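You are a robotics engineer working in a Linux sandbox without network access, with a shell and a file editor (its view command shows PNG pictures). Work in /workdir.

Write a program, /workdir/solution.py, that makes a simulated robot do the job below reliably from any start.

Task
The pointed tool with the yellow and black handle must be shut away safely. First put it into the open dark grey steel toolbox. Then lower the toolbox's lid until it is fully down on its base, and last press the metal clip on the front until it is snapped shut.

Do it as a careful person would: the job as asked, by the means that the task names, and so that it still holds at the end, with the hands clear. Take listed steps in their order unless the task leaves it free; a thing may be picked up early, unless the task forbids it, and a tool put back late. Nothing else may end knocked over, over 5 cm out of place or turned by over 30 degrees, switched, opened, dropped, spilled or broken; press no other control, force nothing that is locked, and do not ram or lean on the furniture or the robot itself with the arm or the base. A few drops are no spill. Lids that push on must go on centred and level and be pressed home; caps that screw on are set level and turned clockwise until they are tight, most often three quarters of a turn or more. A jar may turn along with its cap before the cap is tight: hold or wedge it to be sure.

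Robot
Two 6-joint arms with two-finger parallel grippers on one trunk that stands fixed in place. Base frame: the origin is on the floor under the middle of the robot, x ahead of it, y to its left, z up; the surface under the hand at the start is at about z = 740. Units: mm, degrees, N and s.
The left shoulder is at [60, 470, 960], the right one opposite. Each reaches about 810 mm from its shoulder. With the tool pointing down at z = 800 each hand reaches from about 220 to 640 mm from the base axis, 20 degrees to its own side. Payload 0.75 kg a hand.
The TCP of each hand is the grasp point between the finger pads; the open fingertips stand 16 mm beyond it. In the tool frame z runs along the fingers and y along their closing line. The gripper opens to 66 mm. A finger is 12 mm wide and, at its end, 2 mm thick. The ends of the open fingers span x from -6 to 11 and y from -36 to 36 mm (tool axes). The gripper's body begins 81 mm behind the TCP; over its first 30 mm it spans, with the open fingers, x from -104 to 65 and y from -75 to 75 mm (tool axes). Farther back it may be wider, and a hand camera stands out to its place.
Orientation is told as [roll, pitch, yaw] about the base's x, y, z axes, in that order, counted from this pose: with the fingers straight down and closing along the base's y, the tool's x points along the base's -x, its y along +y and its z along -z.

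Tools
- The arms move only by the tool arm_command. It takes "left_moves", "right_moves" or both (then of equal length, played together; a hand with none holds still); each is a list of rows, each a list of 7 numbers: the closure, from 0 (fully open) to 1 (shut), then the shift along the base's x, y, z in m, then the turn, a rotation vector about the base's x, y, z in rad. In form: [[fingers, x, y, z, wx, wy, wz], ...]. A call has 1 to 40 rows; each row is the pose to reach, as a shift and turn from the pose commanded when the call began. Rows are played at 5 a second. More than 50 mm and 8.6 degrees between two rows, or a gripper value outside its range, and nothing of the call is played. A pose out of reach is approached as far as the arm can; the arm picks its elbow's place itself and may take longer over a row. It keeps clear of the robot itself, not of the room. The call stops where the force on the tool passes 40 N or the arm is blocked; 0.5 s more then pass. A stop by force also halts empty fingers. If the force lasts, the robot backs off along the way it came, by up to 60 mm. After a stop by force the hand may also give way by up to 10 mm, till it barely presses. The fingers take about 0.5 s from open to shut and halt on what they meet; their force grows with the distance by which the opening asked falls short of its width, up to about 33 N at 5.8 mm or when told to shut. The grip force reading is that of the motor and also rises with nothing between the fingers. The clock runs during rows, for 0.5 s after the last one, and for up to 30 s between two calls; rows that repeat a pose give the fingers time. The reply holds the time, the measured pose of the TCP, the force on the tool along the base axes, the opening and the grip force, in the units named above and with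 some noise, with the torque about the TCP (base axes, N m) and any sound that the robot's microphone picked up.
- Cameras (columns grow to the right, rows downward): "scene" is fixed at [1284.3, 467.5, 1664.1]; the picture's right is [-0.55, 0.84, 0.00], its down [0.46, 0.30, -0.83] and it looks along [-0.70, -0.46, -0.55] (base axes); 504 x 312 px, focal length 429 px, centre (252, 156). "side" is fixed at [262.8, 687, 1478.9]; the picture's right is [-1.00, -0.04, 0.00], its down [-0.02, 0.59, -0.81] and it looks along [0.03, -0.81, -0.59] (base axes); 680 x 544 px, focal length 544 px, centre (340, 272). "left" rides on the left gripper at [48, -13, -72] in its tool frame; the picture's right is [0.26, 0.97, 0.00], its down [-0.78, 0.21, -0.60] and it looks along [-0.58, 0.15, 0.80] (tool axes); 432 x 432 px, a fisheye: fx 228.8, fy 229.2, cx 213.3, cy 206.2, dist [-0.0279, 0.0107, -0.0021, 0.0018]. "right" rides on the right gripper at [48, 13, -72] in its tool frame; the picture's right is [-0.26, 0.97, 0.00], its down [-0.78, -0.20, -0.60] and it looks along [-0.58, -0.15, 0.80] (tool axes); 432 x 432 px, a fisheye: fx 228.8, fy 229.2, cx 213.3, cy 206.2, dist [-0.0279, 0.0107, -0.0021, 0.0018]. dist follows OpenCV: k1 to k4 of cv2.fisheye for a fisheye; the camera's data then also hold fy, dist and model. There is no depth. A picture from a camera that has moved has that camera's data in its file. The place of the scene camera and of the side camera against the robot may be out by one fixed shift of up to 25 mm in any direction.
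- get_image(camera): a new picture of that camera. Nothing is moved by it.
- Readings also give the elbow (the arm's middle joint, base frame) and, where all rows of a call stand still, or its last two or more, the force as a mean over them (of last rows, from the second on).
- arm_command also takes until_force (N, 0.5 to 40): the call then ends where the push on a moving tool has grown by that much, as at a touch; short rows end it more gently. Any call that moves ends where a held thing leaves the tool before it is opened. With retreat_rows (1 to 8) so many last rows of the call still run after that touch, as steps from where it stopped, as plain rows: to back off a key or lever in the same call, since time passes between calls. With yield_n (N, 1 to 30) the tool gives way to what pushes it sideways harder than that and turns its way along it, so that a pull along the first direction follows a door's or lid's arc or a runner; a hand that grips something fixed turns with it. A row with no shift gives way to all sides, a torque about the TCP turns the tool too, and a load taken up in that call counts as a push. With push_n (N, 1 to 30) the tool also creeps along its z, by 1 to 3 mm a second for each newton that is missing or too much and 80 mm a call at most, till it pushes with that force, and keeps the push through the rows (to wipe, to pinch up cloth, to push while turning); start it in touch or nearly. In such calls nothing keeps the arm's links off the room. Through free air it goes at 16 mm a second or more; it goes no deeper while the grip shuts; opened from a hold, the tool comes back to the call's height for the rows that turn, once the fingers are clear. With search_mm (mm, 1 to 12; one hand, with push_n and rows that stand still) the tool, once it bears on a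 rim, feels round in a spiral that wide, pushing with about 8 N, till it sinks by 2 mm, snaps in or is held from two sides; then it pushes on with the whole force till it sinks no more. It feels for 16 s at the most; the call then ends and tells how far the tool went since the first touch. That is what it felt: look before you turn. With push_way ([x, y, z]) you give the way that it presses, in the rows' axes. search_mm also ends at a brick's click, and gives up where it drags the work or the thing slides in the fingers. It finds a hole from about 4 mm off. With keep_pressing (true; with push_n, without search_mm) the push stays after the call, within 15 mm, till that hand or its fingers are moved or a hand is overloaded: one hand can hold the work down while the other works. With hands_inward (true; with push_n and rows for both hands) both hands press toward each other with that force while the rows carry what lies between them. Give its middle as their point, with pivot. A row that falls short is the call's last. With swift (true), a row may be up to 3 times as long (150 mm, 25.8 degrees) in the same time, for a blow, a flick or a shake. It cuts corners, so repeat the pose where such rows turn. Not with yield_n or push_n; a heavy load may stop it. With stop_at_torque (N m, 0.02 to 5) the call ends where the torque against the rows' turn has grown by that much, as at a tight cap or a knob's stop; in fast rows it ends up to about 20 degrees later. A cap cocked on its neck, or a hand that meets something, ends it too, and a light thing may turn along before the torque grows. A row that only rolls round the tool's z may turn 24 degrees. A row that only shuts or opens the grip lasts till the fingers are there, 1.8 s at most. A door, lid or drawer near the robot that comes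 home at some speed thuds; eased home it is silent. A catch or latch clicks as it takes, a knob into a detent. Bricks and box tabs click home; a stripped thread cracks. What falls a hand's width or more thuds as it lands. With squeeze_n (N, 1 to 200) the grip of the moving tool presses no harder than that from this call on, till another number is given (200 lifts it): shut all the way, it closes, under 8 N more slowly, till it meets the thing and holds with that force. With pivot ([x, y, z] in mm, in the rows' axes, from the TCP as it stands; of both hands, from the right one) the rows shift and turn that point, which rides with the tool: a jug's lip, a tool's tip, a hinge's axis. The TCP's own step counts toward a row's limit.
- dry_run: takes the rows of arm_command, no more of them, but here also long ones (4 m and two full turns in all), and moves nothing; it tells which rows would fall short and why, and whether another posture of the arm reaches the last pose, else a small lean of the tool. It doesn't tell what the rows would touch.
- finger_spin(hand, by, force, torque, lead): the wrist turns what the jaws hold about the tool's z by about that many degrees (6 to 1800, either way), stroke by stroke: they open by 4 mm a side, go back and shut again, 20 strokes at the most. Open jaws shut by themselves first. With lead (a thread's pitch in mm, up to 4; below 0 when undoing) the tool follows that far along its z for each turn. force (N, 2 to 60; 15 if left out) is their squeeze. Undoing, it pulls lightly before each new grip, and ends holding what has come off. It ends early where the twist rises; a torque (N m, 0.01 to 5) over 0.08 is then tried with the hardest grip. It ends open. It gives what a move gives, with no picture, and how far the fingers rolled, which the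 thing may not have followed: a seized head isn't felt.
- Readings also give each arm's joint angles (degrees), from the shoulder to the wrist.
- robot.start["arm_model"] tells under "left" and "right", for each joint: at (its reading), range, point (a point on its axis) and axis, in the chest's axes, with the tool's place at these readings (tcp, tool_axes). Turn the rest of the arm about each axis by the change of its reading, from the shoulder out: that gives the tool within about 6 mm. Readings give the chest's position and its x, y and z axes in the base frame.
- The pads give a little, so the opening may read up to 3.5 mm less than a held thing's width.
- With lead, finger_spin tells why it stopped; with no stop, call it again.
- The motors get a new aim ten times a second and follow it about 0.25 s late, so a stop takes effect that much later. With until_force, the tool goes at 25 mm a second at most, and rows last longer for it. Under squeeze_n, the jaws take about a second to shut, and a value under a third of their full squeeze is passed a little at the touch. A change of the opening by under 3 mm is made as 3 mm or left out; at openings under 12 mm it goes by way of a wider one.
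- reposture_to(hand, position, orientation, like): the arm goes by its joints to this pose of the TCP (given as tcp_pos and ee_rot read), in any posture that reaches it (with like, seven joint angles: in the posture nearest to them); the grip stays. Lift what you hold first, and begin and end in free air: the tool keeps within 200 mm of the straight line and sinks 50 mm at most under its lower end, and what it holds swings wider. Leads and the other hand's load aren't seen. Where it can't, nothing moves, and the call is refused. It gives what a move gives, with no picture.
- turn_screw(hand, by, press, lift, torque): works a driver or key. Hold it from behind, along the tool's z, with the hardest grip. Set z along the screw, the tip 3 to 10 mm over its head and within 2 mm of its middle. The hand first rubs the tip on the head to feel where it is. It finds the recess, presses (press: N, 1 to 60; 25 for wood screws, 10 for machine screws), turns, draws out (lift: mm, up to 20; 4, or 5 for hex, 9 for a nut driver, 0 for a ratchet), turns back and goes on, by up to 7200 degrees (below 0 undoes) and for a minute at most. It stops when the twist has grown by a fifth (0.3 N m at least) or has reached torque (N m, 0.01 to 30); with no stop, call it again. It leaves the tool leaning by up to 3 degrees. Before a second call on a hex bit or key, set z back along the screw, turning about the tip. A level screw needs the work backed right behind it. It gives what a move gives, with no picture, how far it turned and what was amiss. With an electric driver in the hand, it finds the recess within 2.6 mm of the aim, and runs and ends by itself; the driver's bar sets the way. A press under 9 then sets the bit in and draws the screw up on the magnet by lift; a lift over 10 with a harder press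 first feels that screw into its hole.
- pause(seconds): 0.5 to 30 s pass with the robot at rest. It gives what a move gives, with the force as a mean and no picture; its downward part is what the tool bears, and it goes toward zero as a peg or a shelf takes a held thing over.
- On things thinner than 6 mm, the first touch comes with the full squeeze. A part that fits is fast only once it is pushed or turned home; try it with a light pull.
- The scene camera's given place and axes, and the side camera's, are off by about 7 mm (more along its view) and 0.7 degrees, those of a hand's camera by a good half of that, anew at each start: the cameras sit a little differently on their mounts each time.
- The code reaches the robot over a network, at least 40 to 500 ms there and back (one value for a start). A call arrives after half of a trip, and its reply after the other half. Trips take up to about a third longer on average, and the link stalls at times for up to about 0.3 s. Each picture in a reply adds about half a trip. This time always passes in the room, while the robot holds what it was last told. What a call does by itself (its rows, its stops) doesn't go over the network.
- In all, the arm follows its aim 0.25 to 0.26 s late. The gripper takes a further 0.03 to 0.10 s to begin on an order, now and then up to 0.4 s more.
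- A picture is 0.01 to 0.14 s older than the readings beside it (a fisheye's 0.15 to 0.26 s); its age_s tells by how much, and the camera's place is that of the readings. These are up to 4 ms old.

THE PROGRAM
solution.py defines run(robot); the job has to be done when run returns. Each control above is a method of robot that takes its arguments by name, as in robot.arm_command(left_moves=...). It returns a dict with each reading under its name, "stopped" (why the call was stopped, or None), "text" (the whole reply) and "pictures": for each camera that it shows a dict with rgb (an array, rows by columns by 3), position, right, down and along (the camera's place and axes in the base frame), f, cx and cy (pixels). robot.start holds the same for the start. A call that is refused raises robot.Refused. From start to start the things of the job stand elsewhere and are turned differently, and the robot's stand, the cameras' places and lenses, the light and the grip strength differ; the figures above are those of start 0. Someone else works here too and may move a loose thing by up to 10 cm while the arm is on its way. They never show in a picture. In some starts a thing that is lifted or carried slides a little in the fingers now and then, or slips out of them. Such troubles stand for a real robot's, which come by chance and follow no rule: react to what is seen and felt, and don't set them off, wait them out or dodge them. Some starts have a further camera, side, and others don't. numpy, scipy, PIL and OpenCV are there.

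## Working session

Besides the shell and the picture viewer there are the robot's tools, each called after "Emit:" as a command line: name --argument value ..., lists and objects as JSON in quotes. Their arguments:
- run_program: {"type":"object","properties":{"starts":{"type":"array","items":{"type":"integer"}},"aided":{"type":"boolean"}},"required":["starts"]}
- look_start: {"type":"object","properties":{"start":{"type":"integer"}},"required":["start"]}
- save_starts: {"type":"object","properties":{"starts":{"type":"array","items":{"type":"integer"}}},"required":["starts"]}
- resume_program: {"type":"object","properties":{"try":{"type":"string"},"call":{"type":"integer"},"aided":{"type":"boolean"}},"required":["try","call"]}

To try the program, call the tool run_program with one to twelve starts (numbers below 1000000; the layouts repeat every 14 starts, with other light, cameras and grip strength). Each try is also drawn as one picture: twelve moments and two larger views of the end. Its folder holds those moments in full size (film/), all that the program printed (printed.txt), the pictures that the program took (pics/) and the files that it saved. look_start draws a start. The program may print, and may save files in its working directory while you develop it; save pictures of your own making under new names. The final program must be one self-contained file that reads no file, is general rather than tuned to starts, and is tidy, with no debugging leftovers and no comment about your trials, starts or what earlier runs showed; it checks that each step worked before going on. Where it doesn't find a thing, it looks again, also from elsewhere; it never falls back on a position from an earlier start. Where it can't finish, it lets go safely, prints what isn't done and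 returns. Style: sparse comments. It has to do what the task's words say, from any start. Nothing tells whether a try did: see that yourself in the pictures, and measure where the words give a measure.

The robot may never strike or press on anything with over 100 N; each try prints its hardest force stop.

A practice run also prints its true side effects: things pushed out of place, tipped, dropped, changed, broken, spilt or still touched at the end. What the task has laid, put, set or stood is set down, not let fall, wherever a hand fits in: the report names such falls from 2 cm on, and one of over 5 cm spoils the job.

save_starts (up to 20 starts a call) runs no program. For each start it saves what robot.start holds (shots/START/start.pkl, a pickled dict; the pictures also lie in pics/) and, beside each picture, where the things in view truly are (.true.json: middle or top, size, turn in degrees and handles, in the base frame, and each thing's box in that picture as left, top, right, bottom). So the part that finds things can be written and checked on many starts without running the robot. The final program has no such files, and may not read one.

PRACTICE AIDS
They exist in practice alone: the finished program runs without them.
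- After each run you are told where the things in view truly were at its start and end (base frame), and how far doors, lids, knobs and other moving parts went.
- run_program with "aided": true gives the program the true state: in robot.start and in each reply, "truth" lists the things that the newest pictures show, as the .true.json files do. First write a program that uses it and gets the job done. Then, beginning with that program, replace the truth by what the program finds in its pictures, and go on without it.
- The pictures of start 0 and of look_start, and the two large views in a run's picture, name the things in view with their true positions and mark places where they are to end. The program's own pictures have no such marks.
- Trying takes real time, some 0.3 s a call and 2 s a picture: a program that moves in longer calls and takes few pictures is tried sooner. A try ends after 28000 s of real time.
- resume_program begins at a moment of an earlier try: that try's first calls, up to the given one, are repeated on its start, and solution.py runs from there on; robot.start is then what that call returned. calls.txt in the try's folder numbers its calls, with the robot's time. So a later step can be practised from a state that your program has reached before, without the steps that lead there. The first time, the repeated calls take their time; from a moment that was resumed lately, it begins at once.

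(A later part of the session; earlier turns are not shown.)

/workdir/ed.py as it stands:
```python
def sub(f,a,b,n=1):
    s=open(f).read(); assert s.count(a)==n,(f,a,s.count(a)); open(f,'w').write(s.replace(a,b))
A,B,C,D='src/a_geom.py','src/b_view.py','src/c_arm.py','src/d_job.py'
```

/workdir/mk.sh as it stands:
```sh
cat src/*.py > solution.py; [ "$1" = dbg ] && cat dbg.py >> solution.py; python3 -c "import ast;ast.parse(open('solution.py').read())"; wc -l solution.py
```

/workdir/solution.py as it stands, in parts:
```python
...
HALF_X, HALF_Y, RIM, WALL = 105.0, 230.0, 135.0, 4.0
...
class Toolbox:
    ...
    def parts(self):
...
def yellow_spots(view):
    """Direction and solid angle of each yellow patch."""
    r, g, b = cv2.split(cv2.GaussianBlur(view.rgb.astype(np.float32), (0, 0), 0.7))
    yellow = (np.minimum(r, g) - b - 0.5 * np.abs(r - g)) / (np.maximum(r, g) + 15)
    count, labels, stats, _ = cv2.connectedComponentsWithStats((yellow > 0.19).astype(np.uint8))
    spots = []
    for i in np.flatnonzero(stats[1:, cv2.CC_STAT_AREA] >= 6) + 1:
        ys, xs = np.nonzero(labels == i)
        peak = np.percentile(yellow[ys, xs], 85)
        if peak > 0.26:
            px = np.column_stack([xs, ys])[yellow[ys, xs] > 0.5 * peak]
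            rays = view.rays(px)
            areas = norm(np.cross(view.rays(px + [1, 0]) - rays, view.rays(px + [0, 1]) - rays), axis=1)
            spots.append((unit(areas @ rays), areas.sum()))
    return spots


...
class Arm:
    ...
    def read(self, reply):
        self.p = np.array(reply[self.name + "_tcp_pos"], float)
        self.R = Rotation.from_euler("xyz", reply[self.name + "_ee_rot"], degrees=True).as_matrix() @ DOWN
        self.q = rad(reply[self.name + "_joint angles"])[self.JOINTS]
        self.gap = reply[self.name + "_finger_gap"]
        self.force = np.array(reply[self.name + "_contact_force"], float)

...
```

```bash
cd /workdir && cat src/d_job.py
```

```text
# ---------------------------------------------------------------- the job

MEETING = np.array([390.0, 90.0, 985.0])
LID_GRIP = -195.0
LATCH_UP = 12.0
LIGHT_PUSH = dict(push_n=4, push_way=[0, 0, -1])


def clear_of_rim(pose):
    return backed(raised(pose, 80), 85)


def dipped(dip):
    """Fingers toward the box's back and so many degrees down, closing along its length."""
    return frame([np.cos(rad(dip)), 0, -np.sin(rad(dip))], -UP)


def lid_pose(angle, lean, short=0, up=24):
    """Open fingers around the lid's front edge, in the box frame."""
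    out = np.interp(angle, [26, 55, 85, LID_OPEN], [190, 183, 183, 192]) + short
    lean = rad(np.interp(angle, [20, 45, LID_OPEN], [0, 5, lean]))
    dip = rad(angle + np.interp(angle, [0, 26], [10, -2]))
    z = np.array([np.cos(lean) * np.cos(dip), np.sin(lean), -np.cos(lean) * np.sin(dip)])
    return on_lid(out, LID_GRIP, up, angle), frame(z, -LEFT)


def rim_pose(depth, height):
    """The lower fingertip so far behind the box's front and so high over its rim, in the box frame."""
    R = lid_pose(0, 0)[1]
    tip = np.array([depth - HALF_X, LID_GRIP + 17, RIM + height])
    return tip - 16 * R[:, 2] + 33 * R[:, 1] * np.sign(R[2, 1]), R


def pinch_pose(angle, steep, lean):
    """Fingers at both edges of the clip, in the box frame."""
    dip = np.interp(angle, [LATCH_UP, LATCH_OPEN], [54, steep])
    return on_latch(76, 0, 8, angle), rot(AHEAD * rad(lean)) @ dipped(dip)


def press_pose(front, dip, swing):
    """The fingertips so far in front of the shut clip's upper end, in the box frame."""
    R = rot(UP * rad(swing)) @ dipped(dip)
    return on_latch(78, 0, 15 + front, 0) - 16 * R[:, 2], R


class Job:
    def __init__(self, robot):
        self.robot = robot
        self.arms = self.left, self.right = Arm(robot, "left"), Arm(robot, "right")
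        self.left.other, self.right.other = self.right, self.left
        self.fixed = [name for name in robot.start["pictures"] if name not in ("left", "right")]
        self.watched = None  # a fixed camera's name and the box as it shows there
        self.room = None
        self.picked_at = None
        self.tried = []
        self.shove = 36

    def fixed_view(self, name):
        return View(self.robot.get_image(camera=name)["pictures"][name])

    @staticmethod
    def park(arm):
        arm.travel((np.array([310.0, 400.0 * arm.side, 1060.0]), DOWN), within=40, grip=0.0)

    # ---- the box

    def find_box(self):
        views = {name: self.fixed_view(name) for name in self.fixed}
        for shift in (100, 100, None):
            score, box, name = max(((*search_box(view), name) for name, view in views.items()), key=lambda f: f[0])
            if score > 0.25:
                break
            if shift is None:
                raise Failed("the open toolbox is nowhere to be seen")
            for arm in self.arms:
                arm.move((arm.p + shift * arm.side * LEFT, arm.R))
            views = {**{name: self.fixed_view(name) for name in self.fixed}, **{a.name: a.look() for a in self.arms}}
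        self.watched = (name, box) if name in self.fixed else None
        for arm in self.arms:
            arm.box = Toolbox([*box.origin[:2], TABLE], box.yaw)
        for arm in self.arms:
            arm.sight_box(20)

    def follow_box(self):
        """Tells whether the box has been moved, and if so moves both arms' boxes along."""
        if self.watched is None or not self.right.box.lid_known:
            return False
        name, was = self.watched
        was.lid, was.latch = self.right.box.lid, self.right.box.latch
        view = self.fixed_view(name)
        stayed = fit_box(view, was, was.origin + UP * RIM, np.r_[5, 5, 5, rad([0.8] * 3)], 0)[1]
        score, now = search_box(view, was)
        if score < max(stayed + 0.06, 0.28):
            return False
        self.watched = name, now
        for arm in self.arms:
            arm.box = arm.box.moved((now.origin - was.origin) * [1, 1, 0], now.yaw - was.yaw)
        return True

    def face_box(self, arm, pose_of, lids=None, grip=None):
        """Goes to a pose near the box and measures the box from there, from farther back if need be."""
        for back in (0, 50, 110):
            arm.travel(backed(pose_of(), back), grip=grip)
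            if self.follow_box():
                arm.travel(backed(pose_of(), back))
            view, fits = arm.sight_box(12 + back / 5, lids, 0.33 - back / 1600)
            if fits:
                return view
        raise Failed("the toolbox does not show where it should")

    def look_inside(self, y=-120):
        arm = self.right
        return self.face_box(arm, lambda: arm.pointing_at(arm.box.world([10, y, 0]), 290, -arm.box.R[:, 1]), grip=0.0)

    def note(self, **state):
        for arm in self.arms:
            vars(arm.box).update(state)

    # ---- the tool

    def viewpoints(self):
        for name in self.fixed:
            yield self.fixed_view(name)
        for arm, x, y in ((self.left, 400, 230), (self.left, 330, 60), (self.right, 280, -180), (self.left, 480, 420),
                          (self.right, 340, -400)):
            try:
                arm.travel(arm.pointing_at(np.array([x, y, TABLE]), 300), within=40, grip=0.0)
            except Failed:
                continue
            yield arm.look()

    @staticmethod
    def plan_grasp(arm, middle, axis):
        axis = unit(axis * [1, 1, 0])
        solids = [PLATFORM, *arm.box.obstacles()]
        points = skin(52)
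        body = points[points[:, 2] < -40]
        options = []
        for side, roll, pitch in itertools.product((1, -1), range(-32, 33, 8), range(-40, 41, 10)):
            R = rot(axis * rad(roll)) @ astride(side * axis, -UP) @ rot(LEFT * rad(pitch))
            p = middle + 19 * side * axis + (tip_depth(R, 40) - 9.5) * R[:, 2] / R[2, 2]
            room = min(clearance(points @ R.T + p, solids), (body @ R[2]).min() + 19)
            turn = norm(rotvec(R @ arm.R.T))
            if room > 0:
                cost = ((roll / 7) ** 2 + (pitch / 12) ** 2 + over(28, room, 8) + over(10, room, 3)
                        + 0.6 * turn - side * arm.side)
                pose = p, arm.tilt.T @ R
                options.append((cost, [pose, backed(pose, 130)], pose))
        return arm.easiest(options)

    def hover(self, middle, axis):
        """Brings the better hand over the tool. Gives that arm and the tool as its camera shows it, or None."""
        for _ in range(3):
            plans = [(*self.plan_grasp(arm, middle, axis), arm) for arm in self.arms]
            _, pose, arm = min(plans, key=lambda plan: plan[0] + 2 * (plan[2] is self.left))
            if pose is None:
                return None
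            if norm(arm.other.p - middle) < 330:
                self.park(arm.other)
            arm.travel(backed(pose, 130), grip=0.0)
            seen = find_tool(arm.sight_box()[0], lying(TABLE + 12, 14))
            if seen is None:
                return None
            change = norm(seen[0] - middle) + 100 * norm(np.cross(seen[1], axis))
            middle, axis = seen[:2]
            if change < 45:
                return arm, middle, axis
        return None

    def pick(self, arm, middle, axis):
        """Closes in on the tool, looking at each height, and lifts it."""
        for stand_off in (50, 14, 0, 0):
            pose = self.plan_grasp(arm, middle, axis)[1]
            if pose is None:
                raise Failed("the hand finds no room at the tool")
            if stand_off:
                arm.go(backed(pose, stand_off), within=3, grip=0.2, step=15)
            elif arm.force[2] < 11 and arm.p[2] > pose[0][2] + 3:
                arm.move(pose, grip=0.4, step=5)
            else:
                break
            view = arm.look()
            view.turn(arm.tilt)
            seen = find_tool(view, lying(middle[2], 10))
            if seen is None and stand_off == 50:
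                raise Failed("the tool has gone from under the hand")
            if seen is not None:
                if norm(seen[0] - middle) + 100 * norm(np.cross(seen[1], axis)) > 35:
                    raise Failed("the tool has moved under the hand")
                middle, axis = seen[0], seen[1] * np.sign(seen[1] @ axis)
        # A leaning hand meets the table early, and gets deeper only with its fingers nearly shut.
        lack = np.cross(axis, np.cross(middle - arm.p, axis))
        if norm(lack) > 13:
            arm.move((arm.p + unit(lack) * min(norm(lack) - 8, 14), arm.R), grip=0.52, step=3)
        arm.grasp(middle, arm.tilt.T @ axis)
        self.picked_at = middle, unit(axis * [1, 1, 0])
        arm.move(backed(arm.pose, 40), raised(backed(arm.pose, 40), 60), step=20)
        arm.check_hold()

    def fetch(self):
        for view in self.viewpoints():
            seen = find_tool(view, lying(TABLE + 12, 14))
            found = None if seen is None else self.hover(*seen[:2])
            if found is not None:
                return self.pick(*found)
        raise Failed("the tool is nowhere to be seen within reach")

    def hand_over(self):
        giver, taker = self.left, self.right
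        middle, axis = giver.tool
        free_end = axis * np.sign(middle @ axis)
        giver.travel((MEETING, astride(AHEAD, -LEFT) @ astride(free_end, UP).T))
        giver.check_hold()
        middle, axis = giver.p + giver.R @ giver.tool[0], giver.R @ giver.tool[1]
        taken = (giver.p - middle) @ axis
        offset = np.clip(taken - np.copysign(40, taken), -33, 33)
        for stand_off in (120, 50, 0, 0, 0):
            R = astride(axis * np.sign(axis[0]), -giver.R[:, 2])
            pose = backed((middle + offset * axis, R), stand_off + 7)
            if stand_off == 120:
                taker.travel(pose, grip=0.0)
            else:
                taker.go(pose, within=3, step=20 if stand_off else 10)
            seen = find_tool(taker.look(), near(middle, axis, 10 + stand_off / 6, 8))
            if seen is not None:
                middle, axis = seen[0], seen[1] * np.sign(seen[1] @ axis)
            elif stand_off == 50:
                raise Failed("the right hand does not see the tool in the left")
            if not stand_off and norm((middle + offset * axis - taker.p) @ taker.R - [0, 0, 7]) < 6:
                break
        taker.grasp(middle, axis)
        giver.release(0.0)
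        giver.move(backed(giver.pose, 110), step=20)
        taker.check_hold()

    def plan_place(self, steady=0.0):
        """Where and how the right hand can lay the tool on the box's floor, in the box frame."""
        arm = self.right
        middle, axis = arm.tool
        lengths = np.linspace(-45, TIP, 16)
        tool, radii = middle + lengths[:, None] * axis, np.where(lengths < 50, HANDLE_RADIUS, 3)
        hand = skin(38)
        now = arm.box.R.T @ arm.tilt @ arm.R
        shifts = block(np.arange(-60, 81, 5), np.arange(-180, 181, 10), (0,))
        limits = np.array(self.room.shape) - 1

        def floor(points):
            cells = np.clip(((points[..., :2] + [HALF_X, HALF_Y]) / CELL).astype(int), 0, limits)
            return self.room[cells[..., 0], cells[..., 1]]

        def walls(points):
            return ([HALF_X - WALL, HALF_Y - WALL] - np.abs(points[..., :2])).min(-1)

        options = []
        pitches = {0, -7 * round(np.degrees(axis[2]) / 7)}
        for side, yaw, roll, pitch in itertools.product((1, -1), (0, -15, 15), range(-24, 25, 8), pitches):
            R = arm.laying(rot(UP * rad(yaw)) @ LEFT * side, roll, pitch)
            places = shifts + UP * (WALL + max(13 - (R @ middle)[2], tip_depth(R, 36) + 1))
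            parts = hand @ R.T
            height = parts[:, 2] + places[0, 2]
            laid, low, inside = (places[:, None] + v for v in (tool @ R.T, parts[height < 55], parts[height < RIM + 15]))
            to_lid = HALF_X - places[:, 0] - (parts[:, 0] - 0.25 * np.maximum(height - RIM, 0)).max()
            room = np.minimum.reduce([walls(inside).min(1), (walls(laid) - radii).min(1), to_lid])
            cost = (over(32 if self.tried else 24, room, 5) + over(12, (floor(laid) - radii).min(1), 8)
                    + over(14, floor(low).min(1), 4) + steady * (1 - now[:, 0] @ R[:, 0])
                    + (roll / 18) ** 2 + (yaw / 25) ** 2 + (pitch / 12) ** 2
                    + sum(over(20, norm(places - place, axis=1), 8) for place in self.tried))
            reach = norm(arm.box.world(places - 200 * R[:, 2]) - arm.shoulder, axis=1)
            for i in np.argsort(cost + over(reach, 500, 25))[:6]:
                pose = arm.aim(places[i], R)
                if room[i] > 0:
                    options.append((cost[i], [pose, clear_of_rim(pose)], (places[i], R)))
        return arm.choose(options, "a free place in the toolbox")

    def put_down(self):
        arm = self.right
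        place = self.plan_place()
        self.face_box(arm, lambda: clear_of_rim(arm.aim(*place)))
        arm.check_hold()
        place = self.plan_place(steady=2.5)
        if norm(rotvec(arm.aim(*place)[1] @ arm.R.T)) > 0.5:
            self.face_box(arm, lambda: clear_of_rim(arm.aim(*place)))
        arm.go(clear_of_rim(arm.aim(*place)))
        arm.go(raised(arm.aim(*place), 70), step=15)
        arm.move(raised(arm.aim(*place), 25), step=12)
        self.tried.append(place[0])
        arm.lay(arm.aim(*place), slack=5 + 4 * len(self.tried))
        arm.move(raised(arm.aim(*place), 90), clear_of_rim(arm.aim(*place)), step=20)

    def tool_is_in(self, view):
        box = self.right.box
        seen = find_tool(view, lying(box.origin[2] + 22, 18))
        if seen is None:
            return False
        ends = box.local([seen[0] - 40 * seen[1], seen[0] + 40 * seen[1]])
        return (np.abs(ends) < [HALF_X, HALF_Y, RIM - 40]).all()

    def stow_tool(self):
        if self.left.tool is None and self.right.tool is None:
            view = self.look_inside()
            if self.tool_is_in(view) or self.picked_at is not None and self.tool_is_in(self.look_inside(20)):
                return
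            self.room = floor_room(view, self.right.box)
            self.fetch()
        if self.left.tool is not None:
            self.hand_over()
        self.put_down()
        if not any(self.tool_is_in(self.look_inside(y)) for y in (-120, -60, -170)):
            raise Failed("the tool does not show in the toolbox")

    # ---- the lid

    def measure_lid(self):
        """Looks at the lid from outside its whole swing."""
        arm = self.right
        view = self.face_box(arm, lambda: arm.pointing_at(arm.box.world([20, -150, 150]), 260, -arm.box.R[:, 1]),
                             [0, 65, 85, LID_OPEN], 0.0)
        self.note(lid=lid_angle(view, arm.box), lid_known=True)

    def reach_for_lid(self):
        """Puts the open fingers around the lid's edge. Gives the lean of the hand."""
        arm = self.right

        def ready(lean):
            return backed(arm.aim(*lid_pose(arm.box.lid, lean, 10, 20)), 65)

        def likely():
            return [LID_OPEN] if arm.box.lid > LID_OPEN - 4 else [arm.box.lid + a for a in (-4, 0, 4)]

        lean = arm.choose([((a / 35) ** 2, [ready(a)], a) for a in range(25, 81, 5)], "the lid")
        self.face_box(arm, lambda: (ready(lean)[0] + arm.box.R @ [-70, -25, 15], ready(lean)[1]), likely(), 0.0)
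        arm.go(ready(lean), within=3, step=20)
        arm.sight_box(6, likely())
        arm.go(ready(lean), within=3, step=10)
        self.note(lid_known=False)
        arm.go(arm.aim(*lid_pose(arm.box.lid, lean)), within=6, step=10)
        return lean

    def slide_out(self):
        """Feels for the rim and draws the lower finger out along it, till the hand sinks freely."""
        arm = self.right
        arm.move(rest=30, **LIGHT_PUSH)
        on_rim = arm.p[2]
        for _ in range(8):
            floor = max(arm.p[2] - 8, on_rim - 16)
            if not arm.move(*arm.shifted([-9.5, -1.5, -2]), step=2.5, rest=0, **LIGHT_PUSH) or arm.p[2] < floor:
                break
        sunk = on_rim - arm.p[2]
        arm.move(*arm.shifted([-7, 0, 4], [-8, 0, sunk + 10], [-25, 0, sunk + 55]), step=10)

    def lower_lid(self):
        """The upper finger tips the lid over onto the lower one, which takes it down to the rim and slides out."""
        arm = self.right
        self.park(self.left)
        if not arm.box.lid_known:
            self.measure_lid()
        if arm.box.lid == 0:
            return
        lean = self.reach_for_lid()
        # The arm's error in height fades as its wrist swings round.
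        seen, level = arm.box, (TABLE + 2 - arm.box.origin[2]) * UP
        for part in np.array_split(np.linspace(seen.lid, 26, 32)[1:], 3):
            poses = []
            for angle in part:
                arm.box = seen.moved(level * np.clip((seen.lid - angle) / 40, 0, 1))
                poses.append(arm.aim(*lid_pose(angle, lean)))
            if not arm.move(*poses):
                arm.settle(poses[-1], within=10)
        arm.go(arm.aim(*rim_pose(30, 40)), within=8, step=5)
        self.slide_out()
        self.measure_lid()
        if arm.box.lid > 0:
            raise Failed("the lid is still up")

    # ---- the clip

    @staticmethod
    def plan_pinch(arm):
        solids = [PLATFORM, *arm.box.obstacles()[:3]]
        hand = skin(56)
        options = []
        for stance in itertools.product((60, 68, 76), np.array([0, -10, -20]) * arm.side):
            poses = [arm.aim(*pinch_pose(angle, *stance)) for angle in (LATCH_OPEN, LATCH_UP)]
            room = clearance(hand @ poses[0][1].T + poses[0][0], solids)
            cost = ((stance[0] - 66) / 10) ** 2 + (stance[1] / 10) ** 2 + over(28, room, 6)
            options.append((cost, [*poses, backed(poses[0], 70)], stance))
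        return arm.easiest(options)

    def swing_clip(self):
        """Takes the clip by its edges and turns it up to the lid."""
        cost, stance, arm = min(((*self.plan_pinch(arm), arm) for arm in self.arms), key=lambda plan: plan[0])
        if stance is None:
            raise Failed("the clip is out of reach")

        def pinch(angle):
            return arm.aim(*pinch_pose(angle, *stance))

        if norm(arm.other.p - pinch(LATCH_OPEN)[0]) < 300:
            self.park(arm.other)
        for _ in range(4):
            angle = latch_angle(self.face_box(arm, lambda: backed(pinch(arm.box.latch), 70), grip=0.0), arm.box)
            self.note(latch=angle)
            if angle < 2 * LATCH_UP:
                return
            arm.go(backed(pinch(angle), 35), within=3, step=15)
            arm.go(pinch(angle), step=10)
            arm.fingers(1.0, squeeze=10)
            if not 26 < arm.gap < 42:
                raise Failed("the fingers missed the clip")
            arm.move(*map(pinch, np.linspace(angle, LATCH_UP, int((angle - LATCH_UP) / 3) + 2)[1:]))
            arm.fingers(0.0)
            self.note(latch=LATCH_UP)
            arm.move(backed(arm.pose, 70), step=20)
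        raise Failed("the clip does not stay up")

    def hold_lid(self):
        """Presses the lid down and draws it toward the front, so that the box stands against the push on the clip."""
        arm = self.right

        def spot():
            return arm.pointing_at(arm.box.world(on_lid(85, -118, 55, 0)), 16)

        self.face_box(arm, lambda: raised(spot(), 85), grip=0.0)
        arm.go(raised(spot(), 12), within=5, grip=1.0, step=15)
        arm.move(spot(), step=4)
        if arm.bear_down(25, 25) and arm.lean(arm.p, -17 * arm.box.R[:, 0]):
            arm.bear_down(26, 5)
        if arm.force[2] < 12 or abs(arm.p[2] - spot()[0][2]) > 18:
            raise Failed("the lid is not felt fully down")

    def press_clip(self):
        arm = self.left
        solids = [PLATFORM, *arm.other.solids()]
        options = []
        for stance in itertools.product((45, 52, 60), (15, 0, -15, -30, -45)):
            poses = [arm.aim(*press_pose(front, *stance)) for front in (0, 45)]
            room = min(clearance(skin(10) @ R.T + p, solids) for p, R in poses)
            options.append((((stance[0] - 45) / 10) ** 2 + (stance[1] / 22) ** 2 + over(30, room, 6), poses, stance))
        stance = arm.choose(options, "the clip")

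        def press(front):
            return arm.aim(*press_pose(front, *stance))

        self.note(latch=latch_angle(self.face_box(arm, lambda: backed(press(45), 35), grip=0.0), arm.box))
        if arm.box.latch > 2.5 * LATCH_UP:
            raise Failed("the clip has not been turned up")
        arm.go(press(42), within=3, grip=0.85, step=12)
        arm.heard = ""
        arm.move(press(14), step=6)
        forward, forces = arm.box.R[:, 0], [3, 10, self.shove]
        for _ in range(15):
            front = (press(0)[0] - arm.p) @ forward
            if not forces or front < -16 or not arm.lean(press(front)[0], forces[0] * forward) or "click" in arm.heard:
                break
            if (arm.p - press(front)[0]) @ forward < 1 or len(forces) == 1:
                forces.pop(0)
        self.shove = min(self.shove + 8, 52)
        arm.withdraw()
        arm.move(backed(press(45), 35), step=15)
        self.note(latch=0)
        arm.fingers(0.0)
        view, fits = arm.sight_box()
        if "click" not in arm.heard or fits and latch_angle(view, arm.box) > LATCH_UP:
            raise Failed("the clip has not snapped shut")

    def snap_clip(self):
        if self.right.box.latch > 2 * LATCH_UP:
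            self.swing_clip()
        self.hold_lid()
        self.press_clip()

    # ---- the whole

    def attempt(self, step, tries):
        """Does a step, and after a mishap takes it up again from where things stand."""
        for left in reversed(range(tries)):
            try:
                return step()
            except (Failed, self.robot.Refused):
                self.withdraw()
                if not left:
                    raise

    def withdraw(self):
        for arm in self.arms:
            with contextlib.suppress(Failed, self.robot.Refused):
                arm.withdraw()

    def set_tool_aside(self, arm):
        options = []
        places = [self.picked_at, (arm.box.world([-175, -170, 12]), arm.box.R[:, 1])]
        for (place, way), side in itertools.product(places, (1, -1)):
            R = arm.laying(side * way)
            pose = place - R @ arm.tool[0], R
            options.append((0, [pose, raised(pose, 120)], pose))
        pose = arm.choose(options, "the table")
        arm.travel(raised(pose, 120))
        arm.go(raised(pose, 25), step=15)
        arm.lay(pose, slack=25)
        arm.withdraw()

    def stand_back(self):
        for arm in self.arms:
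            with contextlib.suppress(Failed, self.robot.Refused):
                if arm.tool is not None:
                    self.set_tool_aside(arm)
                if arm.box is not None:
                    self.park(arm)


def run(robot):
    job = Job(robot)
    steps = [("find the toolbox", job.find_box, 1), ("put the tool into the toolbox", job.stow_tool, 8),
             ("lower the lid", job.lower_lid, 3), ("press the clip shut", job.snap_clip, 4)]
    try:
        while steps:
            job.attempt(*steps[0][1:])
            steps.pop(0)
        job.withdraw()
    except (Failed, robot.Refused) as trouble:
        print(f"Not done: {', '.join(step[0] for step in steps)} ({trouble})")
    job.stand_back()
```

```bash
cd /workdir && sh mk.sh && awk 'length>120{print FILENAME": "FNR": "length}' solution.py; python3 -m pyflakes solution.py 2>&1 | head; python3 - <<'E'
import ast,re
src=open('solution.py').read()
t=ast.parse(src)
names=[]
for n in ast.walk(t):
    if isinstance(n,(ast.FunctionDef,ast.ClassDef)): names.append(n.name)
for n in t.body:
    if isinstance(n,ast.Assign):
        for x in ast.walk(n.targets[0]):
            if isinstance(x,ast.Name): names.append(x.id)
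for n in sorted(set(names)):
    if len(re.findall(r'\b'+n+r'\b',src))<2: print('unused',n)
for f in ast.walk(t):
    if isinstance(f,ast.FunctionDef):
        st={x.id for x in ast.walk(f) if isinstance(x,ast.Name) and isinstance(x.ctx,ast.Store)}
        ld={x.id for x in ast.walk(f) if isinstance(x,ast.Name) and isinstance(x.ctx,ast.Load)}
        ar={a.arg for a in f.args.args}
        u=(st|ar)-ld-{'_','self'}
        if u: print(f.name,u)
E
grep -n "open(\|truth\|print(\|pickle\|imwrite" solution.py; cp solution.py final_candidate1.py
```

```text
1365 solution.py
solution.py: 1104: 121
python3.13: No module named pyflakes
unused run
yellow_spots {'count'}
swing_clip {'cost'}
1364:        print(f"Not done: {', '.join(step[0] for step in steps)} ({trouble})")
```

```bash
cd /workdir && sed -n 1104p solution.py && python3 - <<'E'
from ed import *
sub(B,"count, labels, stats, _ = cv2.connected","_, labels, stats, _ = cv2.connected")
sub(D,"cost, stance, arm = min(((*self.plan_pinch","_, stance, arm = min(((*self.plan_pinch")
sub(D,"""            laid, low, inside = (places[:, None] + v for v in (tool @ R.T, parts[height < 55], parts[height < RIM + 15]))
""","""            laid = places[:, None] + tool @ R.T
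            low, inside = (places[:, None] + parts[height < top] for top in (55, RIM + 15))
""")
E
sh mk.sh && awk 'length>120{print FILENAME": "FNR": "length}' solution.py; cp solution.py final_candidate1.py; diff <(cat src/*.py) solution.py && echo same
```

```text
            laid, low, inside = (places[:, None] + v for v in (tool @ R.T, parts[height < 55], parts[height < RIM + 15]))
1366 solution.py
same
```

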